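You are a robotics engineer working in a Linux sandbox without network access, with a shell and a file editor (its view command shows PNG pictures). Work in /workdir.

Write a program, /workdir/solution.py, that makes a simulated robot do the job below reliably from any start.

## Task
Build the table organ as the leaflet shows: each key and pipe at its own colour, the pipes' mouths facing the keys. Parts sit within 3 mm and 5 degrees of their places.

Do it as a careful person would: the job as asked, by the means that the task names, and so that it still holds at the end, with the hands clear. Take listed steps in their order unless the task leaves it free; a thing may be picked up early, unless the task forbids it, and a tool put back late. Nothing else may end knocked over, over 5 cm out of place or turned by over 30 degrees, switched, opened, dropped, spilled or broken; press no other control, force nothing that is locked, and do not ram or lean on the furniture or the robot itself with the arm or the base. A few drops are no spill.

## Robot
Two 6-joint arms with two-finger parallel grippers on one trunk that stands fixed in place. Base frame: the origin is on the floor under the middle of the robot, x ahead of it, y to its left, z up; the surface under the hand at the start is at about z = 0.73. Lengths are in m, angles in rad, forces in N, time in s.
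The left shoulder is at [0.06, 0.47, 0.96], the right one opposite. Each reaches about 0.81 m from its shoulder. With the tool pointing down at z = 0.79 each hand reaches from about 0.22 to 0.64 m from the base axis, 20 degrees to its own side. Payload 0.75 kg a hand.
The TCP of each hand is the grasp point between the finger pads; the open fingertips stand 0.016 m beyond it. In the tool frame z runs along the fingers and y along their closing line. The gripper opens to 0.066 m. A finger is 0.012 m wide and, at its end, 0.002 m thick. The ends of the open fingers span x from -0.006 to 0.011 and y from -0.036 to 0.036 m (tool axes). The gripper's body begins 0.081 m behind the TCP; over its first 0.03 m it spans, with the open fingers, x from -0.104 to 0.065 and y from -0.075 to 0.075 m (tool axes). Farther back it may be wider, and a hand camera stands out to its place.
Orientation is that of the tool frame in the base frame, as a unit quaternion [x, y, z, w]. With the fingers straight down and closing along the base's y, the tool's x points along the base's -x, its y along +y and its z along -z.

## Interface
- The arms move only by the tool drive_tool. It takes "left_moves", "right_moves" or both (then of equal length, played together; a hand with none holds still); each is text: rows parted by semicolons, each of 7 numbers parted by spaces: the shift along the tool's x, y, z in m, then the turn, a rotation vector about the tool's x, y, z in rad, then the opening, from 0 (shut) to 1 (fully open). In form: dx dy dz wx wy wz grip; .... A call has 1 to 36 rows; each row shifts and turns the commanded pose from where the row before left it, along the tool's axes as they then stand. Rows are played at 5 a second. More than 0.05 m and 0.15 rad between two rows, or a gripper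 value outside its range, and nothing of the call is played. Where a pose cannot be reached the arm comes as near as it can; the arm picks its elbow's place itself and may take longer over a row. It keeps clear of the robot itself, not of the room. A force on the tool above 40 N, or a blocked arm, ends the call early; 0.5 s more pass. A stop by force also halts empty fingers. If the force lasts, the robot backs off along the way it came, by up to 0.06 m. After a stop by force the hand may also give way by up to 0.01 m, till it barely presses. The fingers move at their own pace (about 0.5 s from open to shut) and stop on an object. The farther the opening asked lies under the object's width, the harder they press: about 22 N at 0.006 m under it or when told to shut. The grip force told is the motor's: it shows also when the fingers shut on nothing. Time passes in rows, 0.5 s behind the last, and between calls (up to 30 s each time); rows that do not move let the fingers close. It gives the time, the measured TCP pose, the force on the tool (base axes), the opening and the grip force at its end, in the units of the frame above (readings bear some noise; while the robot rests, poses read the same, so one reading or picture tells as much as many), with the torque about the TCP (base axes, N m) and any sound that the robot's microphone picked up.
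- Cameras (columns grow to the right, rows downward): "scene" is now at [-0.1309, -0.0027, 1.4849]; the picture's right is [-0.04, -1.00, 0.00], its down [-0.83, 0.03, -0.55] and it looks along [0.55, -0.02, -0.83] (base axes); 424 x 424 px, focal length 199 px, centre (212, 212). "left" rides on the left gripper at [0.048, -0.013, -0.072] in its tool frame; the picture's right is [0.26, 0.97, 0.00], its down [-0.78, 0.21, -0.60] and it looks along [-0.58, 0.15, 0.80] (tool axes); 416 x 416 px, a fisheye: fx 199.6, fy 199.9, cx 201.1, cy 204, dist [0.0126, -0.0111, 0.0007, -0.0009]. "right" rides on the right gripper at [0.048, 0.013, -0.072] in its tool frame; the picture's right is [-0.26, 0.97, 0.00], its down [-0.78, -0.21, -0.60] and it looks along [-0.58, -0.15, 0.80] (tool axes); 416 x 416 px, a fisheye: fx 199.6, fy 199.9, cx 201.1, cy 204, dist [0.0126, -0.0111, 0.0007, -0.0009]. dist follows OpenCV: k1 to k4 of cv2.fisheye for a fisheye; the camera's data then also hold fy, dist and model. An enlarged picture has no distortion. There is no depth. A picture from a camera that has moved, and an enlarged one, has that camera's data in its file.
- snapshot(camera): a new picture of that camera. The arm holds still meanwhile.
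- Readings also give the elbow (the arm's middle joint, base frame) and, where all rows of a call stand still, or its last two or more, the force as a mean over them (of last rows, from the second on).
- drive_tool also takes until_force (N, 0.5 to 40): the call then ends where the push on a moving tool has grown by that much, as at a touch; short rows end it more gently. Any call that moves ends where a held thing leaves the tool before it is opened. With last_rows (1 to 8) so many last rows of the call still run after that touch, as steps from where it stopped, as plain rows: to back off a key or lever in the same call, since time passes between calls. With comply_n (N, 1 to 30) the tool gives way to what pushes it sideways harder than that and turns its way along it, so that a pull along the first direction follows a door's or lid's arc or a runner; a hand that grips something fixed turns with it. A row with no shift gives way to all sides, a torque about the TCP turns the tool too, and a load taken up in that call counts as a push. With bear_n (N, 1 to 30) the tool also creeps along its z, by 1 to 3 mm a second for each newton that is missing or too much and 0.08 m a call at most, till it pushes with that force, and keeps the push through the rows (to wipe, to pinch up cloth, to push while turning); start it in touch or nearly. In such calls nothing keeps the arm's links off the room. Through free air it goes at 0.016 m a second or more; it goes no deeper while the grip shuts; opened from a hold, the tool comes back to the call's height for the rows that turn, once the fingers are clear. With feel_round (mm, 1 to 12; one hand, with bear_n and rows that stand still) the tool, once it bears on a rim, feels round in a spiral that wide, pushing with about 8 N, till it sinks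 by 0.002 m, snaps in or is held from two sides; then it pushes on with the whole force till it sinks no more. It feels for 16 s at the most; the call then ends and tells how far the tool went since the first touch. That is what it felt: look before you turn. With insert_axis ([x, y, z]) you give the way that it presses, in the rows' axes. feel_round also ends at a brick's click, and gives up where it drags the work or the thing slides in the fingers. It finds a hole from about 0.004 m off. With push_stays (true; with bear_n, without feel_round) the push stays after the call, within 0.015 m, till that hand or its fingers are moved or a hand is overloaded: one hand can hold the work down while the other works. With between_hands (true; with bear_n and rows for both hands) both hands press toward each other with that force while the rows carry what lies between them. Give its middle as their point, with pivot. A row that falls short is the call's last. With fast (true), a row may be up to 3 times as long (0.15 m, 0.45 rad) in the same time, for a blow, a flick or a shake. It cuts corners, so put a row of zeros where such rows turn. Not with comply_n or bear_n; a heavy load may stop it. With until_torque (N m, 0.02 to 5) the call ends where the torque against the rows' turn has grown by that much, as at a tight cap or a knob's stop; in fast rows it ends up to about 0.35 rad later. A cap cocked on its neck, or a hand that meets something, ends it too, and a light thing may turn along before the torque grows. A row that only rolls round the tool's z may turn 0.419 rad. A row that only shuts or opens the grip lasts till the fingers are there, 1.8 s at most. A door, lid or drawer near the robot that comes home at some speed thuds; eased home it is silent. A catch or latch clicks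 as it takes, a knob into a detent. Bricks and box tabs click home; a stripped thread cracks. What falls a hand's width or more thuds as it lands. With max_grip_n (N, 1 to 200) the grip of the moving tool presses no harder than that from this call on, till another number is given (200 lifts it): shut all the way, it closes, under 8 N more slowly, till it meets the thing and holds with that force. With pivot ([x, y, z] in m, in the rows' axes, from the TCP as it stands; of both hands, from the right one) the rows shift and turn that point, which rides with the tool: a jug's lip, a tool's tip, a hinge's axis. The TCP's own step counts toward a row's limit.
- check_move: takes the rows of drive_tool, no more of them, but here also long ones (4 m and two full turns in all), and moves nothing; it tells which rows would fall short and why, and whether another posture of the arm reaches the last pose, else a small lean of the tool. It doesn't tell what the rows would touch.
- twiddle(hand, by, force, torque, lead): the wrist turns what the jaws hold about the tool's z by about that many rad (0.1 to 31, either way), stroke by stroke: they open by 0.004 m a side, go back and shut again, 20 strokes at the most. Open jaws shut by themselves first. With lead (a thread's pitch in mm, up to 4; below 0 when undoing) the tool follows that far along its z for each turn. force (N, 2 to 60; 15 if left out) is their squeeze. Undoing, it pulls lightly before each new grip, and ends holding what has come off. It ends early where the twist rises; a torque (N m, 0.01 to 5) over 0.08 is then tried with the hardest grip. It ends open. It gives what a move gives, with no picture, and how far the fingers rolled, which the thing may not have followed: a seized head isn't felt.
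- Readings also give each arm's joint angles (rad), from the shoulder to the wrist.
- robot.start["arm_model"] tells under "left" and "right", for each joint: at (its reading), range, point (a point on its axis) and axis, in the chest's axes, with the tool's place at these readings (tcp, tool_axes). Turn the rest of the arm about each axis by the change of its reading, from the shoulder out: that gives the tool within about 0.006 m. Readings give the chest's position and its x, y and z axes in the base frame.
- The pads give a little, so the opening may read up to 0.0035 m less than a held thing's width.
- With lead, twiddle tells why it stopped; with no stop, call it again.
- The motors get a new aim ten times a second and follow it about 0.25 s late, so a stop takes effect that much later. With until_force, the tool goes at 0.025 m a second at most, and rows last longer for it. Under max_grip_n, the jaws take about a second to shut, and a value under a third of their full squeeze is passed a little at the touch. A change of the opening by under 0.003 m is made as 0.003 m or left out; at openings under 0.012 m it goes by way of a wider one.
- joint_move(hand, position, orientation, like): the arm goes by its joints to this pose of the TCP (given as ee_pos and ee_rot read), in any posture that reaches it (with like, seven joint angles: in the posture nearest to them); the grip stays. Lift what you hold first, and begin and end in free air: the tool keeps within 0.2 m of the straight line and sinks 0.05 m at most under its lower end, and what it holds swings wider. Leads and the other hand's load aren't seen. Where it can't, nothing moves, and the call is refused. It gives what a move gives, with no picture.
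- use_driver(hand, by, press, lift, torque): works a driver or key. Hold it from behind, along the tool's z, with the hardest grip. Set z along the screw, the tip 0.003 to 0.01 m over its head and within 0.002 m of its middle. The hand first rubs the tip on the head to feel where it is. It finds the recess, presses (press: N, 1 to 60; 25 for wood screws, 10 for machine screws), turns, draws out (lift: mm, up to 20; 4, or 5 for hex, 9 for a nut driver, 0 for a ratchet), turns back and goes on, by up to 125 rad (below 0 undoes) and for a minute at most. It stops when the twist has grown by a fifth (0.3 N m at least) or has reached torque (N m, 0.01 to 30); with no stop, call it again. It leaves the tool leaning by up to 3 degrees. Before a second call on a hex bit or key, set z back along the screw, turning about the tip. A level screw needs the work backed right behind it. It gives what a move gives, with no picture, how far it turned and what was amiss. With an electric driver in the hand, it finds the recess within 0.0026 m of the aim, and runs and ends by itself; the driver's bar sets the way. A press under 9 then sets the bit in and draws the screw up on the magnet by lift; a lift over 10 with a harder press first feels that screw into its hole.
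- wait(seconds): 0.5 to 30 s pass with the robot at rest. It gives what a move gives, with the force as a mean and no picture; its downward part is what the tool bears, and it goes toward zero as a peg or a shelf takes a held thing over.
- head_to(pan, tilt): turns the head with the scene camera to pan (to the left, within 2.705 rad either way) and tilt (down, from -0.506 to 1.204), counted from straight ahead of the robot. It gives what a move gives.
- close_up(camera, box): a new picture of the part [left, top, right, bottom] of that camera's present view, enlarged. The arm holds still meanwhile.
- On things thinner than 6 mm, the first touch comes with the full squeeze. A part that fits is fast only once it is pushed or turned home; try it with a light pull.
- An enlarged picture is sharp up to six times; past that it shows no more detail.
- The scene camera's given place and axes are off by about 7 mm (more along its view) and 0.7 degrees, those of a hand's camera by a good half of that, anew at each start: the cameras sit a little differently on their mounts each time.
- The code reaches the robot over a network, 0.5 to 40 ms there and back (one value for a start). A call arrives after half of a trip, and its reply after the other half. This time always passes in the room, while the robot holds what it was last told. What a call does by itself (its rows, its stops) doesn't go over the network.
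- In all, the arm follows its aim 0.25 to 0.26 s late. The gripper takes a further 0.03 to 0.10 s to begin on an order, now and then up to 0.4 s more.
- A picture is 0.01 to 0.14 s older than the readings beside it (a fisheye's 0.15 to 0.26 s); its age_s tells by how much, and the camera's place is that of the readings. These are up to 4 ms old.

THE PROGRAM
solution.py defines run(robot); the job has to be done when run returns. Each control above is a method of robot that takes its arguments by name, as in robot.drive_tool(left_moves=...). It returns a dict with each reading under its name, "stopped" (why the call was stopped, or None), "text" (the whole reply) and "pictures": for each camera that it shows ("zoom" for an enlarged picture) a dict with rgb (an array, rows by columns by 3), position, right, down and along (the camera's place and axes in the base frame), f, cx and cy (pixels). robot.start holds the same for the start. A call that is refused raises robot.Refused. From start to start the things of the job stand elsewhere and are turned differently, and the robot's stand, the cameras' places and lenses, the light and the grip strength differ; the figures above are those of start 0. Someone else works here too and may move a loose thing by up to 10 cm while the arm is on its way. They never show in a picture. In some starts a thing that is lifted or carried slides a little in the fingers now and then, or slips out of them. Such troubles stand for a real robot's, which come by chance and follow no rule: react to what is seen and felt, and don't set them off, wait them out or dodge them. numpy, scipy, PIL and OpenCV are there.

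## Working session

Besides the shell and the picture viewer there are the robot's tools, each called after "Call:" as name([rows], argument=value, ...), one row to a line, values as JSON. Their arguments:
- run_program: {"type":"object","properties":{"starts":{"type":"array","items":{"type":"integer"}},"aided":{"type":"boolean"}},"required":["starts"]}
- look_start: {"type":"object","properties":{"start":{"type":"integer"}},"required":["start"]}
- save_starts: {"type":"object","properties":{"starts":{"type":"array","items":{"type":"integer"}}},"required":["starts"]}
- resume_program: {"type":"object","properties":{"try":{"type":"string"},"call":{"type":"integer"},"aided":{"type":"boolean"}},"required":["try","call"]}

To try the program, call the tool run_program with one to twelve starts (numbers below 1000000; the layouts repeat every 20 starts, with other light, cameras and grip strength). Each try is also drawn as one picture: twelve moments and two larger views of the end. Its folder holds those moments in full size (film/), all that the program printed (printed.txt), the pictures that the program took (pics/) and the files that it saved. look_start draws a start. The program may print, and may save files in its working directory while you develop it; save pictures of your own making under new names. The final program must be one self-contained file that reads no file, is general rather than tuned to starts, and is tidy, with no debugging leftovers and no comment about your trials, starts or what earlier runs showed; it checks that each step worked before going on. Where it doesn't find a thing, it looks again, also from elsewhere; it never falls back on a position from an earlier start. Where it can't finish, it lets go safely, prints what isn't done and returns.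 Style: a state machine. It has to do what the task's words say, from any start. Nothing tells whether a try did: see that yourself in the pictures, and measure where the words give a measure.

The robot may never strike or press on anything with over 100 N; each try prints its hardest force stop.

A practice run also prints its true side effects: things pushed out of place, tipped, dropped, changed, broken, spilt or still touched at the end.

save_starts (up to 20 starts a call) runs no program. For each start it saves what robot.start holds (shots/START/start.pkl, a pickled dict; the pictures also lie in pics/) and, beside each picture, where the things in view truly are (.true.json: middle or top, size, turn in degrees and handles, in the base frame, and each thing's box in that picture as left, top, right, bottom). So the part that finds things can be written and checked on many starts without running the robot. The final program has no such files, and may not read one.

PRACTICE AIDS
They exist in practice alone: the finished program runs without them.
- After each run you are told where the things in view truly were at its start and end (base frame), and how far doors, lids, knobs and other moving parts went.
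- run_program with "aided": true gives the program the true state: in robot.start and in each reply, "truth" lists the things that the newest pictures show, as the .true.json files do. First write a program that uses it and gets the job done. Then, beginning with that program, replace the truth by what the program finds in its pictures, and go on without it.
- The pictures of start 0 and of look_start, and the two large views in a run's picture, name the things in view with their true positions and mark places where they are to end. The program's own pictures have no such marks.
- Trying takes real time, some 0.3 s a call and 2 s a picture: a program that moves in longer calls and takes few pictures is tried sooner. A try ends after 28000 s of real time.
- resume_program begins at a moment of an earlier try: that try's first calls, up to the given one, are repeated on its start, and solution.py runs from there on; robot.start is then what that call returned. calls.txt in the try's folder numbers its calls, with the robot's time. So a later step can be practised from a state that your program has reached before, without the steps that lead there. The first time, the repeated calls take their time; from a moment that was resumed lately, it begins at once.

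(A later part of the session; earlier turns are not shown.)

Call:
run_program(starts=[120,129,131,134,138,158,104,105,106,110,115,116])

```text
start 120: the program ran to its end; ended at 1303 s after 1287 calls; force stops 0; side effects: none; picture: runs/032_start120/film.png
truly, at the start (base frame, m): organ wind chest middle [0.497, -0.026, 0.769], turned 87.0 degrees; black key rail middle [0.271, 0.009, 0.748], turned -91.0 degrees; pipe rack board middle [0.358, -0.001, 0.75], turned -95.0 degrees; red organ key middle [0.597, -0.286, 0.738], turned -168.0 degrees; orange organ key middle [0.373, -0.339, 0.738], turned -80.0 degrees; yellow organ key middle [0.498, -0.514, 0.738], turned -172.0 degrees; green organ key middle [0.317, -0.236, 0.738], turned -97.0 degrees; teal organ key middle [0.336, -0.468, 0.738], turned -174.0 degrees; blue organ key middle [0.466, -0.332, 0.738], turned 154.0 degrees; purple organ key middle [0.333, -0.287, 0.738], turned -88.0 degrees; pink organ key middle [0.488, -0.251, 0.738], turned -85.0 degrees; red lipped organ pipe middle [0.448, 0.271, 0.841], turned -81.0 degrees; orange lipped organ pipe middle [0.445, 0.388, 0.833], turned -103.0 degrees; yellow lipped organ pipe middle [0.45, 0.213, 0.825], turned -84.0 degrees; green lipped organ pipe middle [0.447, 0.329, 0.821], turned -69.0 degrees; teal lipped organ pipe middle [0.375, 0.328, 0.815], turned -95.0 degrees
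truly, at the end (base frame, m): organ wind chest middle [0.498, -0.026, 0.769], turned 87.0 degrees; black key rail middle [0.506, -0.026, 0.805], turned -93.0 degrees; pipe rack board middle [0.442, -0.023, 0.806], turned -93.0 degrees; red organ key middle [0.533, -0.153, 0.804], turned 87.0 degrees; orange organ key middle [0.534, -0.117, 0.804], turned 87.0 degrees; yellow organ key middle [0.536, -0.081, 0.804], turned 88.0 degrees; green organ key middle [0.537, -0.045, 0.804], turned 87.0 degrees; teal organ key middle [0.539, -0.009, 0.804], turned 87.0 degrees; blue organ key middle [0.54, 0.026, 0.804], turned 88.0 degrees; purple organ key middle [0.542, 0.063, 0.804], turned 87.0 degrees; pink organ key middle [0.372, -0.278, 0.74], turned -120.0 degrees; red lipped organ pipe middle [0.438, -0.149, 0.891], turned 87.0 degrees; orange lipped organ pipe middle [0.44, -0.113, 0.883], turned 88.0 degrees; yellow lipped organ pipe middle [0.441, -0.077, 0.875], turned 87.0 degrees; green lipped organ pipe middle [0.443, -0.041, 0.872], turned 88.0 degrees; teal lipped organ pipe middle [0.445, -0.005, 0.865], turned 88.0 degrees
Setback: the right arm was stopped: stopped in row 8 (right hand): the held thing left the tool; the commanded pose is now the measured one.
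Setback: the pink key can't be taken to its place as it is held.
Setback: the pink key can't be taken to its place as it is held.
Setback: the left arm can't reach there.
Setback: the left arm can't reach there.
Not in place: pink key.

start 129: the program ran to its end; ended at 2051 s after 1860 calls; force stops 0; side effects: none; picture: runs/032_start129/film.png
truly, at the start (base frame, m): organ wind chest middle [0.617, -0.064, 0.769], turned 8.0 degrees; black key rail middle [0.315, -0.192, 0.748], turned -95.0 degrees; pipe rack board middle [0.398, -0.116, 0.75], turned -91.0 degrees; red organ key middle [0.632, -0.419, 0.738], turned -69.0 degrees; orange organ key middle [0.369, -0.506, 0.738], turned 97.0 degrees; yellow organ key middle [0.612, -0.662, 0.738], turned 167.0 degrees; green organ key middle [0.354, -0.396, 0.738], turned -73.0 degrees; teal organ key middle [0.376, -0.577, 0.738], turned 57.0 degrees; blue organ key middle [0.516, -0.585, 0.738], turned -36.0 degrees; purple organ key middle [0.43, -0.452, 0.738], turned -93.0 degrees; pink organ key middle [0.607, -0.278, 0.738], turned 90.0 degrees; red lipped organ pipe middle [0.545, 0.199, 0.841], turned -73.0 degrees; orange lipped organ pipe middle [0.527, 0.315, 0.833], turned -95.0 degrees; yellow lipped organ pipe middle [0.553, 0.142, 0.825], turned -76.0 degrees; green lipped organ pipe middle [0.536, 0.256, 0.821], turned -61.0 degrees; teal lipped organ pipe middle [0.465, 0.246, 0.815], turned -87.0 degrees
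truly, at the end (base frame, m): organ wind chest middle [0.433, -0.032, 0.769], turned 1.0 degrees; black key rail middle [0.433, -0.039, 0.805], turned 1.0 degrees; pipe rack board middle [0.432, 0.024, 0.806], turned 1.0 degrees; red organ key middle [0.307, -0.073, 0.804], turned 1.0 degrees; orange organ key middle [0.343, -0.073, 0.804], turned 1.0 degrees; yellow organ key middle [0.38, -0.072, 0.804], turned 1.0 degrees; green organ key middle [0.416, -0.071, 0.804], turned 1.0 degrees; teal organ key middle [0.452, -0.072, 0.804], turned 1.0 degrees; blue organ key middle [0.488, -0.071, 0.804], turned 1.0 degrees; purple organ key middle [0.524, -0.071, 0.804], turned 1.0 degrees; pink organ key middle [0.56, -0.07, 0.804], turned 1.0 degrees; red lipped organ pipe middle [0.306, 0.021, 0.891], turned 0.0 degrees; orange lipped organ pipe middle [0.342, 0.022, 0.883], turned 0.0 degrees; yellow lipped organ pipe middle [0.379, 0.021, 0.875], turned 1.0 degrees; green lipped organ pipe middle [0.414, 0.022, 0.872], turned 3.0 degrees; teal lipped organ pipe middle [0.45, 0.022, 0.865], turned 1.0 degrees
Setback: the pink key can't be taken to its place as it is held.
Setback: the green pipe doesn't sit right.
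Setback: the green pipe doesn't sit right.
Setback: the green pipe doesn't sit right.
Setback: the green pipe doesn't sit right.
Setback: the green pipe doesn't sit right.
Setback: the yellow pipe doesn't sit right.
Setback: the yellow pipe has to be set in anew.
Setback: the yellow pipe doesn't sit right.
Not in place: green pipe.

start 131: the program ran to its end; ended at 1696 s after 1687 calls; force stops 0; side effects: none; picture: runs/032_start131/film.png
truly, at the start (base frame, m): organ wind chest middle [0.545, 0.056, 0.769], turned -92.0 degrees; black key rail middle [0.3, 0.068, 0.748], turned -90.0 degrees; pipe rack board middle [0.391, 0.055, 0.75], turned -87.0 degrees; red organ key middle [0.556, -0.237, 0.738], turned -89.0 degrees; orange organ key middle [0.381, -0.287, 0.738], turned -85.0 degrees; yellow organ key middle [0.507, -0.414, 0.738], turned 50.0 degrees; green organ key middle [0.429, -0.174, 0.738], turned 118.0 degrees; teal organ key middle [0.348, -0.392, 0.738], turned 169.0 degrees; blue organ key middle [0.492, -0.339, 0.738], turned -98.0 degrees; purple organ key middle [0.425, -0.242, 0.738], turned -83.0 degrees; pink organ key middle [0.568, -0.175, 0.738], turned -75.0 degrees; red lipped organ pipe middle [0.474, 0.353, 0.841], turned -105.0 degrees; orange lipped organ pipe middle [0.52, 0.46, 0.833], turned -127.0 degrees; yellow lipped organ pipe middle [0.451, 0.3, 0.825], turned -108.0 degrees; green lipped organ pipe middle [0.497, 0.406, 0.821], turned -93.0 degrees; teal lipped organ pipe middle [0.431, 0.435, 0.815], turned -119.0 degrees
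truly, at the end (base frame, m): organ wind chest middle [0.523, 0.051, 0.769], turned -100.0 degrees; black key rail middle [0.516, 0.052, 0.805], turned 80.0 degrees; pipe rack board middle [0.579, 0.041, 0.806], turned -100.0 degrees; red organ key middle [0.506, 0.181, 0.804], turned -100.0 degrees; orange organ key middle [0.5, 0.147, 0.804], turned -100.0 degrees; yellow organ key middle [0.492, 0.111, 0.804], turned -100.0 degrees; green organ key middle [0.487, 0.076, 0.804], turned -100.0 degrees; teal organ key middle [0.48, 0.041, 0.804], turned -100.0 degrees; blue organ key middle [0.474, 0.004, 0.804], turned -100.0 degrees; purple organ key middle [0.469, -0.03, 0.804], turned -100.0 degrees; pink organ key middle [0.463, -0.066, 0.804], turned -100.0 degrees; red lipped organ pipe middle [0.599, 0.166, 0.891], turned -100.0 degrees; orange lipped organ pipe middle [0.593, 0.13, 0.883], turned -100.0 degrees; yellow lipped organ pipe middle [0.586, 0.094, 0.875], turned -100.0 degrees; green lipped organ pipe middle [0.58, 0.059, 0.872], turned -100.0 degrees; teal lipped organ pipe middle [0.574, 0.024, 0.865], turned -100.0 degrees
Setback: the red key can't be taken to its place as it is held.
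Setback: the red pipe doesn't sit right.
The organ is built.

start 134: the program ran to its end; ended at 1498 s after 1450 calls; force stops 0; side effects: none; picture: runs/032_start134/film.png
truly, at the start (base frame, m): organ wind chest middle [0.551, 0.0, 0.769], turned 156.0 degrees; black key rail middle [0.24, 0.034, 0.748], turned -92.0 degrees; pipe rack board middle [0.299, -0.08, 0.75], turned -92.0 degrees; red organ key middle [0.464, -0.342, 0.738], turned -96.0 degrees; orange organ key middle [0.25, -0.441, 0.738], turned 176.0 degrees; yellow organ key middle [0.457, -0.453, 0.738], turned 95.0 degrees; green organ key middle [0.275, -0.28, 0.738], turned -84.0 degrees; teal organ key middle [0.441, -0.534, 0.738], turned 73.0 degrees; blue organ key middle [0.432, -0.397, 0.738], turned -89.0 degrees; purple organ key middle [0.247, -0.326, 0.738], turned -91.0 degrees; pink organ key middle [0.375, -0.218, 0.738], turned -30.0 degrees; red lipped organ pipe middle [0.401, 0.301, 0.841], turned -70.0 degrees; orange lipped organ pipe middle [0.377, 0.415, 0.833], turned -92.0 degrees; yellow lipped organ pipe middle [0.414, 0.244, 0.825], turned -73.0 degrees; green lipped organ pipe middle [0.39, 0.357, 0.821], turned -58.0 degrees; teal lipped organ pipe middle [0.319, 0.343, 0.815], turned -84.0 degrees
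truly, at the end (base frame, m): organ wind chest middle [0.478, 0.024, 0.769], turned 163.0 degrees; black key rail middle [0.48, 0.031, 0.805], turned -17.0 degrees; pipe rack board middle [0.461, -0.029, 0.806], turned -17.0 degrees; red organ key middle [0.61, 0.025, 0.804], turned 163.0 degrees; orange organ key middle [0.576, 0.036, 0.804], turned 163.0 degrees; yellow organ key middle [0.541, 0.047, 0.804], turned 162.0 degrees; green organ key middle [0.506, 0.057, 0.804], turned 163.0 degrees; teal organ key middle [0.472, 0.068, 0.804], turned 163.0 degrees; blue organ key middle [0.438, 0.078, 0.804], turned 163.0 degrees; purple organ key middle [0.404, 0.088, 0.804], turned 163.0 degrees; pink organ key middle [0.37, 0.099, 0.804], turned 163.0 degrees; red lipped organ pipe middle [0.582, -0.065, 0.891], turned 163.0 degrees; orange lipped organ pipe middle [0.548, -0.054, 0.883], turned 163.0 degrees; yellow lipped organ pipe middle [0.513, -0.044, 0.875], turned 163.0 degrees; green lipped organ pipe middle [0.479, -0.033, 0.872], turned 163.0 degrees; teal lipped organ pipe middle [0.445, -0.023, 0.865], turned 163.0 degrees
Setback: the red key can't be taken to its place as it is held.
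The organ is built.

start 138: the program ran to its end; ended at 1845 s after 1366 calls; force stops 0; side effects: none; picture: runs/032_start138/film.png
truly, at the start (base frame, m): organ wind chest middle [0.529, -0.015, 0.769], turned -177.0 degrees; black key rail middle [0.215, 0.072, 0.748], turned -89.0 degrees; pipe rack board middle [0.302, -0.027, 0.75], turned -95.0 degrees; red organ key middle [0.549, -0.377, 0.738], turned 10.0 degrees; orange organ key middle [0.246, -0.388, 0.738], turned -117.0 degrees; yellow organ key middle [0.423, -0.531, 0.738], turned -125.0 degrees; green organ key middle [0.269, -0.292, 0.738], turned -134.0 degrees; teal organ key middle [0.313, -0.526, 0.738], turned 21.0 degrees; blue organ key middle [0.443, -0.394, 0.738], turned -73.0 degrees; purple organ key middle [0.392, -0.334, 0.738], turned 96.0 degrees; pink organ key middle [0.45, -0.236, 0.738], turned -125.0 degrees; red lipped organ pipe middle [0.548, 0.215, 0.841], turned -57.0 degrees; orange lipped organ pipe middle [0.5, 0.321, 0.833], turned -79.0 degrees; yellow lipped organ pipe middle [0.573, 0.163, 0.825], turned -60.0 degrees; green lipped organ pipe middle [0.524, 0.268, 0.821], turned -45.0 degrees; teal lipped organ pipe middle [0.459, 0.239, 0.815], turned -71.0 degrees
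truly, at the end (base frame, m): organ wind chest middle [0.53, -0.015, 0.769], turned -177.0 degrees; black key rail middle [0.529, -0.007, 0.805], turned 3.0 degrees; pipe rack board middle [0.533, -0.071, 0.806], turned -177.0 degrees; red organ key middle [0.549, -0.377, 0.738], turned 10.0 degrees; orange organ key middle [0.246, -0.388, 0.738], turned -117.0 degrees; yellow organ key middle [0.423, -0.531, 0.738], turned -125.0 degrees; green organ key middle [0.269, -0.292, 0.738], turned -134.0 degrees; teal organ key middle [0.51, 0.024, 0.804], turned -176.0 degrees; blue organ key middle [0.473, 0.022, 0.804], turned -176.0 degrees; purple organ key middle [0.437, 0.019, 0.804], turned -176.0 degrees; pink organ key middle [0.402, 0.018, 0.804], turned -177.0 degrees; red lipped organ pipe middle [0.659, -0.061, 0.891], turned -177.0 degrees; orange lipped organ pipe middle [0.623, -0.064, 0.883], turned -177.0 degrees; yellow lipped organ pipe middle [0.587, -0.066, 0.875], turned -177.0 degrees; green lipped organ pipe middle [0.551, -0.069, 0.872], turned -177.0 degrees; teal lipped organ pipe middle [0.515, -0.071, 0.865], turned -177.0 degrees
Setback: there is no room to put the pipe rack down.
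Setback: there is no room to put the pipe rack down.
Setback: there is no room to put the pipe rack down.
Setback: there is no room to put the pipe rack down.
Setback: no hand can reach the place of the red key.
Setback: no hand can reach the place of the red key.
Setback: no hand can reach the place of the red key.
Setback: no hand can reach the place of the red key.
Setback: no hand can reach the place of the red key.
Setback: no hand can reach the place of the orange key.
Setback: no hand can reach the place of the orange key.
Setback: no hand can reach the place of the orange key.
Not in place: red key, orange key, yellow key, green key.

start 158: the program ran to its end; ended at 1555 s after 1490 calls; force stops 0; side effects: none; picture: runs/032_start158/film.png
truly, at the start (base frame, m): organ wind chest middle [0.529, -0.015, 0.769], turned -177.0 degrees; black key rail middle [0.215, 0.072, 0.748], turned -89.0 degrees; pipe rack board middle [0.302, -0.027, 0.75], turned -95.0 degrees; red organ key middle [0.549, -0.377, 0.738], turned 10.0 degrees; orange organ key middle [0.246, -0.388, 0.738], turned -117.0 degrees; yellow organ key middle [0.423, -0.531, 0.738], turned -125.0 degrees; green organ key middle [0.269, -0.292, 0.738], turned -134.0 degrees; teal organ key middle [0.313, -0.526, 0.738], turned 21.0 degrees; blue organ key middle [0.443, -0.394, 0.738], turned -73.0 degrees; purple organ key middle [0.392, -0.334, 0.738], turned 96.0 degrees; pink organ key middle [0.45, -0.236, 0.738], turned -125.0 degrees; red lipped organ pipe middle [0.548, 0.215, 0.841], turned -57.0 degrees; orange lipped organ pipe middle [0.5, 0.321, 0.833], turned -79.0 degrees; yellow lipped organ pipe middle [0.573, 0.163, 0.825], turned -60.0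 degrees; green lipped organ pipe middle [0.524, 0.268, 0.821], turned -45.0 degrees; teal lipped organ pipe middle [0.459, 0.239, 0.815], turned -71.0 degrees
truly, at the end (base frame, m): organ wind chest middle [0.431, -0.018, 0.769], turned 169.0 degrees; black key rail middle [0.432, -0.011, 0.805], turned 169.0 degrees; pipe rack board middle [0.42, -0.074, 0.806], turned 169.0 degrees; red organ key middle [0.561, -0.003, 0.804], turned 169.0 degrees; orange organ key middle [0.527, 0.005, 0.804], turned 169.0 degrees; yellow organ key middle [0.491, 0.011, 0.804], turned 169.0 degrees; green organ key middle [0.456, 0.018, 0.804], turned 169.0 degrees; teal organ key middle [0.421, 0.023, 0.804], turned 169.0 degrees; blue organ key middle [0.385, 0.032, 0.804], turned 169.0 degrees; purple organ key middle [0.349, 0.037, 0.804], turned 169.0 degrees; pink organ key middle [0.314, 0.044, 0.804], turned 169.0 degrees; red lipped organ pipe middle [0.544, -0.095, 0.891], turned 169.0 degrees; orange lipped organ pipe middle [0.509, -0.089, 0.883], turned 169.0 degrees; yellow lipped organ pipe middle [0.474, -0.082, 0.875], turned 170.0 degrees; green lipped organ pipe middle [0.438, -0.075, 0.872], turned 169.0 degrees; teal lipped organ pipe middle [0.403, -0.068, 0.865], turned 169.0 degrees
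Setback: the green pipe doesn't sit right.
Setback: the red pipe doesn't sit right.
The organ is built.

start 104: the program ran to its end; ended at 1427 s after 1442 calls; force stops 0; side effects: none; picture: runs/032_start104/film.png
truly, at the start (base frame, m): organ wind chest middle [0.491, -0.014, 0.769], turned -87.0 degrees; black key rail middle [0.263, -0.049, 0.748], turned -88.0 degrees; pipe rack board middle [0.326, 0.024, 0.75], turned -92.0 degrees; red organ key middle [0.601, -0.303, 0.738], turned -62.0 degrees; orange organ key middle [0.354, -0.395, 0.738], turned -96.0 degrees; yellow organ key middle [0.562, -0.482, 0.738], turned -30.0 degrees; green organ key middle [0.363, -0.254, 0.738], turned -96.0 degrees; teal organ key middle [0.441, -0.523, 0.738], turned 109.0 degrees; blue organ key middle [0.517, -0.33, 0.738], turned -12.0 degrees; purple organ key middle [0.361, -0.312, 0.738], turned -82.0 degrees; pink organ key middle [0.483, -0.229, 0.738], turned 76.0 degrees; red lipped organ pipe middle [0.586, 0.307, 0.841], turned -89.0 degrees; orange lipped organ pipe middle [0.6, 0.423, 0.833], turned -111.0 degrees; yellow lipped organ pipe middle [0.58, 0.25, 0.825], turned -92.0 degrees; green lipped organ pipe middle [0.593, 0.365, 0.821], turned -77.0 degrees; teal lipped organ pipe middle [0.522, 0.374, 0.815], turned -103.0 degrees
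truly, at the end (base frame, m): organ wind chest middle [0.491, -0.014, 0.769], turned -87.0 degrees; black key rail middle [0.484, -0.013, 0.804], turned -87.0 degrees; pipe rack board middle [0.547, -0.011, 0.806], turned -87.0 degrees; red organ key middle [0.447, 0.111, 0.804], turned -87.0 degrees; orange organ key middle [0.448, 0.074, 0.804], turned -87.0 degrees; yellow organ key middle [0.449, 0.039, 0.804], turned -87.0 degrees; green organ key middle [0.451, 0.003, 0.804], turned -87.0 degrees; teal organ key middle [0.452, -0.034, 0.804], turned -88.0 degrees; blue organ key middle [0.455, -0.069, 0.804], turned -87.0 degrees; purple organ key middle [0.455, -0.105, 0.804], turned -87.0 degrees; pink organ key middle [0.457, -0.142, 0.804], turned -87.0 degrees; red lipped organ pipe middle [0.54, 0.115, 0.891], turned -87.0 degrees; orange lipped organ pipe middle [0.542, 0.079, 0.883], turned -87.0 degrees; yellow lipped organ pipe middle [0.543, 0.043, 0.875], turned -87.0 degrees; green lipped organ pipe middle [0.545, 0.007, 0.872], turned -86.0 degrees; teal lipped organ pipe middle [0.547, -0.029, 0.865], turned -87.0 degrees
Setback: the red key can't be taken to its place as it is held.
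Setback: the purple key isn't where it was.
Setback: the green pipe doesn't sit right.
The organ is built.

start 105: the program ran to its end; ended at 1324 s after 1320 calls; force stops 1, the hardest at 55 N; side effects: none; picture: runs/032_start105/film.png
truly, at the start (base frame, m): organ wind chest middle [0.493, -0.05, 0.769], turned -90.0 degrees; black key rail middle [0.265, -0.043, 0.748], turned -96.0 degrees; pipe rack board middle [0.352, -0.054, 0.75], turned -98.0 degrees; red organ key middle [0.494, -0.343, 0.738], turned -112.0 degrees; orange organ key middle [0.376, -0.391, 0.738], turned -99.0 degrees; yellow organ key middle [0.425, -0.525, 0.738], turned -41.0 degrees; green organ key middle [0.359, -0.256, 0.738], turned 88.0 degrees; teal organ key middle [0.283, -0.375, 0.738], turned -8.0 degrees; blue organ key middle [0.49, -0.452, 0.738], turned 179.0 degrees; purple organ key middle [0.369, -0.327, 0.738], turned -97.0 degrees; pink organ key middle [0.469, -0.266, 0.738], turned 78.0 degrees; red lipped organ pipe middle [0.455, 0.23, 0.841], turned -88.0 degrees; orange lipped organ pipe middle [0.467, 0.346, 0.833], turned -110.0 degrees; yellow lipped organ pipe middle [0.449, 0.172, 0.825], turned -91.0 degrees; green lipped organ pipe middle [0.461, 0.288, 0.821], turned -76.0 degrees; teal lipped organ pipe middle [0.389, 0.295, 0.815], turned -102.0 degrees
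truly, at the end (base frame, m): organ wind chest middle [0.493, -0.05, 0.769], turned -90.0 degrees; black key rail middle [0.486, -0.05, 0.805], turned 90.0 degrees; pipe rack board middle [0.55, -0.05, 0.806], turned -90.0 degrees; red organ key middle [0.453, 0.075, 0.804], turned -90.0 degrees; orange organ key middle [0.452, 0.039, 0.804], turned -90.0 degrees; yellow organ key middle [0.453, 0.004, 0.804], turned -90.0 degrees; green organ key middle [0.454, -0.032, 0.804], turned -90.0 degrees; teal organ key middle [0.454, -0.068, 0.804], turned -90.0 degrees; blue organ key middle [0.454, -0.104, 0.804], turned -90.0 degrees; purple organ key middle [0.454, -0.14, 0.804], turned -90.0 degrees; pink organ key middle [0.454, -0.175, 0.804], turned -90.0 degrees; red lipped organ pipe middle [0.548, 0.076, 0.891], turned -89.0 degrees; orange lipped organ pipe middle [0.548, 0.04, 0.883], turned -90.0 degrees; yellow lipped organ pipe middle [0.548, 0.004, 0.875], turned -90.0 degrees; green lipped organ pipe middle [0.549, -0.032, 0.872], turned -90.0 degrees; teal lipped organ pipe middle [0.548, -0.068, 0.865], turned -90.0 degrees
Setback: the left arm was stopped: stopped (left hand): the force on the tool passed its limit at 55 N (the readings are from after the stop); the com
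Setback: the blue key doesn't go in.
Setback: the green pipe doesn't sit right.
Setback: the yellow pipe doesn't go in.
The organ is built.

start 106: the program ran to its end; ended at 1491 s after 1467 calls; force stops 0; side effects: none; picture: runs/032_start106/film.png
truly, at the start (base frame, m): organ wind chest middle [0.479, 0.02, 0.769], turned -92.0 degrees; black key rail middle [0.266, -0.017, 0.748], turned -95.0 degrees; pipe rack board middle [0.346, 0.0, 0.75], turned -91.0 degrees; red organ key middle [0.498, -0.257, 0.738], turned -73.0 degrees; orange organ key middle [0.432, -0.409, 0.738], turned -89.0 degrees; yellow organ key middle [0.534, -0.482, 0.738], turned -127.0 degrees; green organ key middle [0.339, -0.236, 0.738], turned 112.0 degrees; teal organ key middle [0.411, -0.498, 0.738], turned -52.0 degrees; blue organ key middle [0.469, -0.342, 0.738], turned -113.0 degrees; purple organ key middle [0.335, -0.309, 0.738], turned -106.0 degrees; pink organ key middle [0.58, -0.268, 0.738], turned 171.0 degrees; red lipped organ pipe middle [0.382, 0.302, 0.841], turned -108.0 degrees; orange lipped organ pipe middle [0.434, 0.407, 0.833], turned -130.0 degrees; yellow lipped organ pipe middle [0.357, 0.25, 0.825], turned -111.0 degrees; green lipped organ pipe middle [0.408, 0.354, 0.821], turned -96.0 degrees; teal lipped organ pipe middle [0.343, 0.386, 0.815], turned -122.0 degrees
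truly, at the end (base frame, m): organ wind chest middle [0.479, 0.02, 0.769], turned -92.0 degrees; black key rail middle [0.471, 0.02, 0.805], turned -92.0 degrees; pipe rack board middle [0.535, 0.017, 0.806], turned -92.0 degrees; red organ key middle [0.445, 0.147, 0.804], turned -92.0 degrees; orange organ key middle [0.442, 0.112, 0.804], turned -93.0 degrees; yellow organ key middle [0.441, 0.075, 0.804], turned -93.0 degrees; green organ key middle [0.439, 0.04, 0.804], turned -93.0 degrees; teal organ key middle [0.437, 0.003, 0.804], turned -92.0 degrees; blue organ key middle [0.436, -0.033, 0.804], turned -92.0 degrees; purple organ key middle [0.435, -0.069, 0.804], turned -93.0 degrees; pink organ key middle [0.434, -0.104, 0.804], turned -92.0 degrees; red lipped organ pipe middle [0.539, 0.144, 0.891], turned -93.0 degrees; orange lipped organ pipe middle [0.537, 0.108, 0.883], turned -92.0 degrees; yellow lipped organ pipe middle [0.536, 0.071, 0.875], turned -92.0 degrees; green lipped organ pipe middle [0.534, 0.035, 0.872], turned -93.0 degrees; teal lipped organ pipe middle [0.532, -0.001, 0.865], turned -92.0 degrees
Setback: the red key can't be taken to its place as it is held.
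Setback: the blue key has left the hand.
Setback: the right arm was stopped: stopped (right hand): the held thing left the tool; the commanded pose is now the measured one.
Setback: the green pipe doesn't sit right.
The organ is built.

start 110: the program ran to its end; ended at 1220 s after 1258 calls; force stops 0; side effects: none; picture: runs/032_start110/film.png
truly, at the start (base frame, m): organ wind chest middle [0.543, -0.15, 0.769], turned -93.0 degrees; black key rail middle [0.317, -0.207, 0.748], turned -90.0 degrees; pipe rack board middle [0.397, -0.115, 0.75], turned -87.0 degrees; red organ key middle [0.666, -0.389, 0.738], turned -109.0 degrees; orange organ key middle [0.324, -0.467, 0.738], turned 18.0 degrees; yellow organ key middle [0.558, -0.582, 0.738], turned -85.0 degrees; green organ key middle [0.402, -0.377, 0.738], turned -95.0 degrees; teal organ key middle [0.458, -0.509, 0.738], turned 50.0 degrees; blue organ key middle [0.633, -0.505, 0.738], turned -45.0 degrees; purple organ key middle [0.416, -0.434, 0.738], turned -77.0 degrees; pink organ key middle [0.554, -0.425, 0.738], turned -90.0 degrees; red lipped organ pipe middle [0.566, 0.153, 0.841], turned -111.0 degrees; orange lipped organ pipe middle [0.623, 0.254, 0.833], turned -133.0 degrees; yellow lipped organ pipe middle [0.537, 0.102, 0.825], turned -114.0 degrees; green lipped organ pipe middle [0.594, 0.203, 0.821], turned -99.0 degrees; teal lipped organ pipe middle [0.532, 0.239, 0.815], turned -125.0 degrees
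truly, at the end (base frame, m): organ wind chest middle [0.543, -0.15, 0.769], turned -93.0 degrees; black key rail middle [0.536, -0.15, 0.805], turned 87.0 degrees; pipe rack board middle [0.6, -0.153, 0.806], turned -93.0 degrees; red organ key middle [0.51, -0.023, 0.804], turned -93.0 degrees; orange organ key middle [0.507, -0.059, 0.804], turned -92.0 degrees; yellow organ key middle [0.507, -0.094, 0.804], turned -93.0 degrees; green organ key middle [0.504, -0.131, 0.804], turned -93.0 degrees; teal organ key middle [0.502, -0.167, 0.804], turned -93.0 degrees; blue organ key middle [0.502, -0.202, 0.804], turned -93.0 degrees; purple organ key middle [0.499, -0.239, 0.804], turned -93.0 degrees; pink organ key middle [0.498, -0.275, 0.804], turned -93.0 degrees; red lipped organ pipe middle [0.604, -0.027, 0.891], turned -93.0 degrees; orange lipped organ pipe middle [0.602, -0.064, 0.883], turned -94.0 degrees; yellow lipped organ pipe middle [0.601, -0.099, 0.875], turned -93.0 degrees; green lipped organ pipe middle [0.598, -0.136, 0.872], turned -93.0 degrees; teal lipped organ pipe middle [0.597, -0.171, 0.865], turned -93.0 degrees
Setback: the orange key isn't where it was.
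Setback: the yellow pipe doesn't sit right.
The organ is built.

start 115: the program ran to its end; ended at 1380 s after 1415 calls; force stops 0; side effects: none; picture: runs/032_start115/film.png
truly, at the start (base frame, m): organ wind chest middle [0.469, 0.015, 0.769], turned -90.0 degrees; black key rail middle [0.273, 0.045, 0.748], turned -89.0 degrees; pipe rack board middle [0.346, -0.025, 0.75], turned -91.0 degrees; red organ key middle [0.504, -0.297, 0.738], turned -93.0 degrees; orange organ key middle [0.342, -0.362, 0.738], turned -64.0 degrees; yellow organ key middle [0.573, -0.452, 0.738], turned -130.0 degrees; green organ key middle [0.309, -0.233, 0.738], turned -75.0 degrees; teal organ key middle [0.436, -0.507, 0.738], turned -51.0 degrees; blue organ key middle [0.596, -0.283, 0.738], turned -177.0 degrees; purple organ key middle [0.378, -0.297, 0.738], turned -83.0 degrees; pink organ key middle [0.502, -0.222, 0.738], turned -113.0 degrees; red lipped organ pipe middle [0.598, 0.343, 0.841], turned -68.0 degrees; orange lipped organ pipe middle [0.569, 0.456, 0.833], turned -90.0 degrees; yellow lipped organ pipe middle [0.612, 0.287, 0.825], turned -71.0 degrees; green lipped organ pipe middle [0.584, 0.399, 0.821], turned -56.0 degrees; teal lipped organ pipe middle [0.514, 0.382, 0.815], turned -82.0 degrees
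truly, at the end (base frame, m): organ wind chest middle [0.469, 0.015, 0.769], turned -90.0 degrees; black key rail middle [0.461, 0.015, 0.805], turned -90.0 degrees; pipe rack board middle [0.525, 0.014, 0.806], turned -90.0 degrees; red organ key middle [0.431, 0.142, 0.804], turned -90.0 degrees; orange organ key middle [0.43, 0.106, 0.804], turned -91.0 degrees; yellow organ key middle [0.429, 0.068, 0.804], turned -90.0 degrees; green organ key middle [0.428, 0.033, 0.804], turned -91.0 degrees; teal organ key middle [0.428, -0.003, 0.804], turned -90.0 degrees; blue organ key middle [0.428, -0.039, 0.804], turned -90.0 degrees; purple organ key middle [0.429, -0.074, 0.804], turned -91.0 degrees; pink organ key middle [0.427, -0.112, 0.804], turned -90.0 degrees; red lipped organ pipe middle [0.525, 0.14, 0.891], turned -91.0 degrees; orange lipped organ pipe middle [0.524, 0.104, 0.883], turned -90.0 degrees; yellow lipped organ pipe middle [0.524, 0.068, 0.875], turned -91.0 degrees; green lipped organ pipe middle [0.524, 0.032, 0.872], turned -92.0 degrees; teal lipped organ pipe middle [0.524, -0.004, 0.865], turned -91.0 degrees
Setback: the red key can't be taken to its place as it is held.
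The organ is built.

start 116: the program ran to its end; ended at 1294 s after 1312 calls; force stops 0; side effects: none; picture: runs/032_start116/film.png
truly, at the start (base frame, m): organ wind chest middle [0.482, 0.014, 0.769], turned -83.0 degrees; black key rail middle [0.255, -0.033, 0.748], turned -89.0 degrees; pipe rack board middle [0.322, -0.031, 0.75], turned -91.0 degrees; red organ key middle [0.487, -0.298, 0.738], turned -86.0 degrees; orange organ key middle [0.397, -0.391, 0.738], turned -172.0 degrees; yellow organ key middle [0.561, -0.487, 0.738], turned 5.0 degrees; green organ key middle [0.311, -0.24, 0.738], turned -86.0 degrees; teal organ key middle [0.302, -0.416, 0.738], turned -165.0 degrees; blue organ key middle [0.507, -0.359, 0.738], turned -105.0 degrees; purple organ key middle [0.334, -0.293, 0.738], turned -84.0 degrees; pink organ key middle [0.467, -0.217, 0.738], turned -94.0 degrees; red lipped organ pipe middle [0.488, 0.344, 0.841], turned -73.0 degrees; orange lipped organ pipe middle [0.47, 0.46, 0.833], turned -95.0 degrees; yellow lipped organ pipe middle [0.496, 0.287, 0.825], turned -76.0 degrees; green lipped organ pipe middle [0.479, 0.402, 0.821], turned -61.0 degrees; teal lipped organ pipe middle [0.408, 0.391, 0.815], turned -87.0 degrees
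truly, at the end (base frame, m): organ wind chest middle [0.482, 0.014, 0.769], turned -83.0 degrees; black key rail middle [0.474, 0.013, 0.805], turned -83.0 degrees; pipe rack board middle [0.537, 0.021, 0.806], turned -83.0 degrees; red organ key middle [0.427, 0.134, 0.804], turned -82.0 degrees; orange organ key middle [0.431, 0.098, 0.804], turned -82.0 degrees; yellow organ key middle [0.436, 0.062, 0.804], turned -83.0 degrees; green organ key middle [0.44, 0.028, 0.804], turned -83.0 degrees; teal organ key middle [0.445, -0.009, 0.804], turned -83.0 degrees; blue organ key middle [0.449, -0.045, 0.804], turned -83.0 degrees; purple organ key middle [0.454, -0.08, 0.804], turned -83.0 degrees; pink organ key middle [0.457, -0.116, 0.804], turned -83.0 degrees; red lipped organ pipe middle [0.52, 0.146, 0.891], turned -83.0 degrees; orange lipped organ pipe middle [0.525, 0.11, 0.883], turned -83.0 degrees; yellow lipped organ pipe middle [0.529, 0.075, 0.875], turned -82.0 degrees; green lipped organ pipe middle [0.534, 0.038, 0.872], turned -82.0 degrees; teal lipped organ pipe middle [0.538, 0.003, 0.865], turned -82.0 degrees
Setback: the red key can't be taken to its place as it is held.
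The organ is built.
```

```bash
cd /workdir && head -40 runs/032_start138/full.txt | grep -v nofit | cut -c1-150 | sed -n 3,18p; echo ======; grep -n "pink key\|Setback" runs/032_start120/full.txt | cut -c1-170 | head -5;  awk '/pink key:/{f=1} /key rail:/{f=0} f' runs/032_start120/full.txt | sed -E 's/ +/ /g' | cut -c1-230 | head -40
```

```text
survey [70] missing [] chest [535.01 -12.31] -176.2
pull [70] right tip[170.  56.  -7.] z[ 0.  0. -1.] x[-0.  1.  0.] q[ 0.9  0.7  1.4  0.   1.1 -0.7] gap7 cost0.18 [-110.81    2.  ]
aside [70] key rail left tip[ 0.  0. 25.] z[ 0.  -0.2 -1. ] x[-1.  0. -0.] q[ 1.1  0.6  1.7  0.2  0.9 -0.6] gap16 cost0.75
  closed [86] w31.4 off [0.5 0.1 1.4 0.1 0.3 0.1]
  set down [99] [429.86 412.42 815.09]
survey [106] missing [] chest [535.02 -12.3 ] -176.2
pull [106] right tip[170.  56.  -7.] z[ 0.  0. -1.] x[-0.  1.  0.] q[ 0.9  0.7  1.4  0.   1.1 -0.7] gap7 cost0.18 [-110.81    2.  ]
aside [106] pipe rack left tip[ 0.  0. 28.] z[ 0.  0. -1.] x[1. 0. 0.] q[ 1.1  0.9  1.1 -0.   1.2  2.6] gap16 cost0.00
  closed [124] w31.0 off [ 0.  -1.2 -1.3 -0.2  0.  -0.1]
Setback: there is no room to put the pipe rack down.
Setback: there is no room to put the pipe rack down.
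Setback: there is no room to put the pipe rack down.
Setback: there is no room to put the pipe rack down.
  set down [141] [462.01 526.7  825.08]
survey [147] missing [] chest [535.01 -12.29] -176.2
pull [147] right tip[170.  56.  -7.] z[ 0.  0. -1.] x[-0.  1.  0.] q[ 0.9  0.7  1.4  0.   1.1 -0.7] gap7 cost0.18 [-110.81    2.  ]
======
73:[435 411s] pink key: right tip[  0. -14.   6.] z[ 0.   0.2 -1. ] x[-0.   1.   0.2] q[ 0.5  0.6  1.8 -0.2  0.6 -2.6] gap16 cost0.07
76:Setback: the right arm was stopped: stopped in row 8 (right hand): the held thing left the tool; the commanded pose is now the measured one.
77:   nofit 465 pink key 0.31 21
78:   nofit 465 pink key 0.31 21
79:  found 465 pink key [ 480. -229.  740.] [-74.   0.  90.] 1.00
[435 411s] pink key: right tip[ 0. -14. 6.] z[ 0. 0.2 -1. ] x[-0. 1. 0.2] q[ 0.5 0.6 1.8 -0.2 0.6 -2.6] gap16 cost0.07
 closed [454] w19.0 off [-0.1 0.7 0.3 0.1 0.3 -0.1]
 STOPPED 455 drive_tool stopped in row 8 (right hand): the held thing left the tool; the commanded pose is now the measured one
Setback: the right arm was stopped: stopped in row 8 (right hand): the held thing left the tool; the commanded pose is now the measured one.
 nofit 465 pink key 0.31 21
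 nofit 465 pink key 0.31 21
 found 465 pink key [ 480. -229. 740.] [-74. 0. 90.] 1.00
survey [465] missing [] chest [498.67 -25.83] 87.6
[468 443s] pink key: right tip[ 4. -28. 7.] z[1. 0.2 0. ] x[ 0.2 -1. 0. ] q[ 0.5 0.6 1.8 -0.1 0.5 0.4] gap11 cost0.13
 TWIN 476 pink key [ 0. 180. 0.] ['0.59/54', '0.87/55', '0.74/67', '0.82/47']
 closed [481] w15.1 off [ 5.2 -1.4 24. 175.7 0.1 -37.9]
 TWIN 484 pink key [ 0. 0. 180.] ['0.84/80', '0.83/74', '0.58/56', '0.94/88']
 next [484] 
Setback: the pink key can't be taken to its place as it is held.
 set down [490] [ 479.3 -255.11 805.17]
survey [496] missing [] chest [498.66 -25.82] 87.6
[499 476s] pink key: right tip[ 5. -28. 7.] z[1. 0. 0.] x[ 0. -1. 0.] q[ 0.4 0.9 1.2 0. 1. -2.7] gap16 cost0.00
 TWIN 506 pink key [180. 0. 0.] ['0.57/50', '0.83/71', '0.72/64', '0.73/64']
 closed [515] w13.5 off [ -49.7 0.1 -1.5 0.5 -0.1 -180. ]
 next [518] 
Setback: the pink key can't be taken to its place as it is held.
 set down [527] [ 438.34 -279.31 801.72]
survey [535] missing [] chest [498.66 -25.82] 87.6
[538 517s] pink key: right tip[ 5. -28. 7.] z[1. 0. 0.] x[0. 1. 0.] q[0.4 0.7 1.5 0. 0.9 0.5] gap16 cost0.00
 nofit 549 pink key 0.49 82
 closed [554] w15.1 off [ 0.2 0.8 0.7 0.3 0.1 -0.1]
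 next [557] right tip[ 5. -28. 7.] z[ 1. -0. -0.] x[0. 1. 0.] q[0.7 0.4 1.5 0.5 0.6 0.8] gap14 cost0.06 | left tip[ 0. 32. 6.] z[ 0. -0.2 -1. ] x[ 0. -1. 0.2] q[ 0.7 0.6 1.4 -2.1 -0.9 -0.2] gap14 cost0.00
 TWIN 561 pink key [ 0. 180. 0.] ['0.81/125', '0.67/121', '0.84/152', '0.76/138']
Setback: the left arm can't reach there.
 next [563] right tip[ -5. -28. 8.] z[-1. -0. 0.] x[-0. 1. -0.] q[ 0.8 0.5 1.6 -2.3 -0.7 -0.1] gap14 cost0.08 | left tip[ 0. 32. 7.] z[ 0. -0.4 -0.9] x[ 0. -0.9 0.4] q[0.6 0.6 1.3 0.8 1. 0.2] gap14 cost0.00
 REFUSED 565 joint_move it found no way there; nothing moved
 TWIN 569 pink key [180. 0. 0.] ['0.69/112', '0.72/131', '0.61/101', '0.55/103']
Setback: the left arm can't reach there.
 REFUSED 572 joint_move it found no way there; nothing moved
 REFUSED 574 joint_move it found no way there; nothing moved
 set down [582] [ 345.51 -259.42 802.13]
survey [590] missing [] chest [498.66 -25.83] 87.6
 onchest 591 red key [ 0.2 -0. -0.1 0.1 -0. -0. ] 0.84/36 0.86/37 
 onchest 591 orange key [-0.2 0.3 -0.1 0. -0. -0. ] 0.93/40 0.91/39 
 onchest 591 yellow key [ 0.3 -0.1 0. 0. 0. 0.1] 0.86/50 0.87/55 
```

```bash
cd /workdir && awk '/green pipe:/{f=1} /yellow pipe:/{f=0} f' runs/032_start129/full.txt | grep -v "^survey\|nofit" | sed -E 's/ +/ /g' | cut -c1-170 | head -48; grep -h SLID runs/032*/full.txt | head
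```

```text
[717 740s] green pipe: left tip[ 0. 0. 153.] z[ 0.3 0. -0.9] x[-0.9 0. -0.3] q[ 0.3 0.5 1.4 0.3 1. -0.9] gap16 cost1.33
 closed [731] w22.4 off [-0.1 0.5 0.3 -0.1 -0. 0.1]
 next [734] left tip[ 0. 0. 152.] z[ 0.3 0. -0.9] x[-0.9 -0. -0.3] q[ 1. 0.7 0.9 -0.3 1.3 1.1] gap14 cost0.69
 741 [ 1.4 -0.3 64. ] [ 1.5 -0.1 64. ] rot [-0.4 0.1 0.2] 0.82 0.82 0.95 0.68 
 746 [-1.4 -1.1 49. ] [-1.3 -1.1 49. ] rot [-0. 0.2 -0.2] 0.95 0.87 0.97 0.92 
 750 [ 1.2 0. 44.7] [ 1.1 0.1 44.7] rot [-0.1 -0.3 0.1] 0.82 0.82 0.96 0.67 
 755 [-0.9 -0.4 45.5] [-1.1 -0.5 45.5] rot [ 0.1 -0.2 0. ] 0.79 0.79 0.97 0.81 
 759 [ 1.1 0.6 -0. ] [ 1. 1. -0.] rot [-0.7 -0.1 -0.1] 0.78 0.78 0.92 0.81 
 onchest 763 green pipe [ 0.2 0.2 -0.4 -1.1 0.1 -1.1] 0.62/75 0.62/76 
[1044 1131s] green pipe: right tip[ 0. 0. 156.] z[ 0. 1. -0.2] x[-0. 0.2 1. ] q[0.6 0.7 1.5 1.7 1.1 1. ] gap7 cost3.66
 closed [1060] w22.4 off [0.2 0.2 0. 1.3 0.5 0.3]
 next [1063] right tip[ 0. -0. 157.] z[-0. 1. -0.2] x[0. 0.2 1. ] q[0.7 0.6 1.6 1.9 1. 0.8] gap5 cost6.59
 1067 [ 0. 1.4 63. ] [-0.1 1.3 63. ] rot [ 0.1 -0.3 0. ] 0.75 0.89 0.94 0.72 
 1071 [-0.6 0.8 50.9] [-0.5 0.8 50.9] rot [-0.1 0.1 -0.1] 0.75 0.87 0.86 0.68 
 1075 [-0.6 0.7 46. ] [-0.6 0.6 46. ] rot [ 0.1 -0. 0.2] 0.75 0.88 0.82 0.71 
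 1079 [-4.1 -2.7 5.3] [-3.6 -2.2 5.3] rot [-1. 1. 0.3] 0.84 0.84 1.00 0.73 
 onchest 1083 green pipe [ 0.1 0.3 0.1 -0.4 -0.1 2.7] 0.77/123 0.78/125 
 onchest 1090 green pipe [-0.4 -1.5 2.2 -0.4 -0.2 9.7] 0.49/37 0.72/48 BAD
Setback: the green pipe doesn't sit right.
[1096 1195s] green pipe: right tip[ 0. -5. 156.] z[ 0. 1. -0.2] x[-0. 0.2 1. ] q[0.6 0.7 1.5 1.7 1.1 0.9] gap7 cost3.69
 closed [1112] w22.4 off [ 0.5 0.5 0.4 0. 0.2 -0.3]
 next [1115] right tip[ 0. -4. 157.] z[ 0. 1. -0.2] x[-0. 0.2 1. ] q[0.7 0.6 1.7 1.9 1. 0.8] gap9 cost7.45
 1119 [ 0.7 -0.5 63.6] [ 0.5 -0.5 63.6] rot [ 0. -0.3 0. ] 0.78 0.90 0.83 0.81 
 1124 [ 0.7 0.2 48.4] [ 0.7 0.3 48.4] rot [-0.2 0. 0.2] 0.78 0.89 0.72 0.64 
 1129 [-0.1 0.7 45.1] [-0.1 0.6 45.1] rot [ 0.2 -0.1 -0.2] 0.79 0.90 0.81 0.67 
 1133 [-5.4 -1.9 5.9] [-4.9 -1.8 5.9] rot [-0.2 1.1 0.1] 0.85 0.86 1.00 0.75 
 onchest 1137 green pipe [-0.1 0.3 0. 1.2 0.5 -0.1] 0.76/121 0.79/122 
 onchest 1143 green pipe [-0. -0.2 0.3 1.5 1. 0.1] 0.71/55 0.71/55 BAD
Setback: the green pipe doesn't sit right.
[1149 1258s] green pipe: right tip[ 0. -5. 156.] z[ 0. 0.9 -0.4] x[-0. 0.4 0.9] q[0.7 0.5 1.6 1.5 0.8 1.2] gap11 cost3.07
 closed [1164] w22.4 off [ 0.7 -0.6 1.4 0.1 0.2 -0.1]
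 next [1167] right tip[ 0. -3. 156.] z[-0. 0.9 -0.4] x[0. 0.4 0.9] q[0.7 0.5 1.6 1.5 0.8 1.2] gap5 cost6.17
 1171 [ 1.1 -0.8 65.2] [ 0.8 -0.8 65.2] rot [-0. -0.7 -0.1] 0.85 0.90 0.94 0.79 
 1176 [ 0.6 -1.4 47.3] [ 0.8 -1.2 47.3] rot [-0.3 0.4 -0.2] 0.83 0.90 0.92 0.69 
 1181 [-1.4 0. 44.9] [-1.4 -0. 44.9] rot [ 0.1 -0. -0.1] 0.85 0.84 0.91 0.67 
 1186 [ 0.6 0.4 45.1] [ 0.5 0.3 45.1] rot [ 0.1 -0.2 0.1] 0.85 0.93 0.92 0.70 
 1190 [1.1 0.5 0.5] [1.2 0.4 0.5] rot [0.1 0.2 0.1] 0.85 0.94 0.96 0.56 
 onchest 1194 green pipe [-0. 0.3 0.5 -0.1 -0. 2.1] 0.82/119 0.84/119 
 onchest 1200 green pipe [-0.5 -2.2 2. -0.5 -0.2 9.4] 0.57/43 0.74/53 BAD
Setback: the green pipe doesn't sit right.
 onchest 1204 key rail [ 0.3 0.4 -0. -0.1 0. 0. ] 0.84/143 0.85/144 
 onchest 1204 red pipe [ 0.1 -0.2 0.4 -0.1 0.3 -0.2] 0.89/115 0.88/112 
 onchest 1204 orange pipe [-0. 0. 0.1 -0. 0.2 2.6] 0.83/62 0.76/70 
 onchest 1204 yellow pipe [-0.5 -0.2 1.9 0.1 -0.3 5.2] 0.69/50 0.81/57 BAD
 onchest 1209 yellow pipe [ 0.2 0.7 -1.5 1.3 1.4 1.9] 0.71/45 0.80/52 BAD
Setback: the yellow pipe doesn't sit right.
 closed [1238] w23.4 off [ 0.7 -1.1 1.2 0.1 0.2 0. ]
 1241 [-6.4 4.9 -0.8] [-5.2 4.5 -0.8] rot [ 0.6 2.3 -0.5] 0.80 0.79 0.95 0.00 
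```

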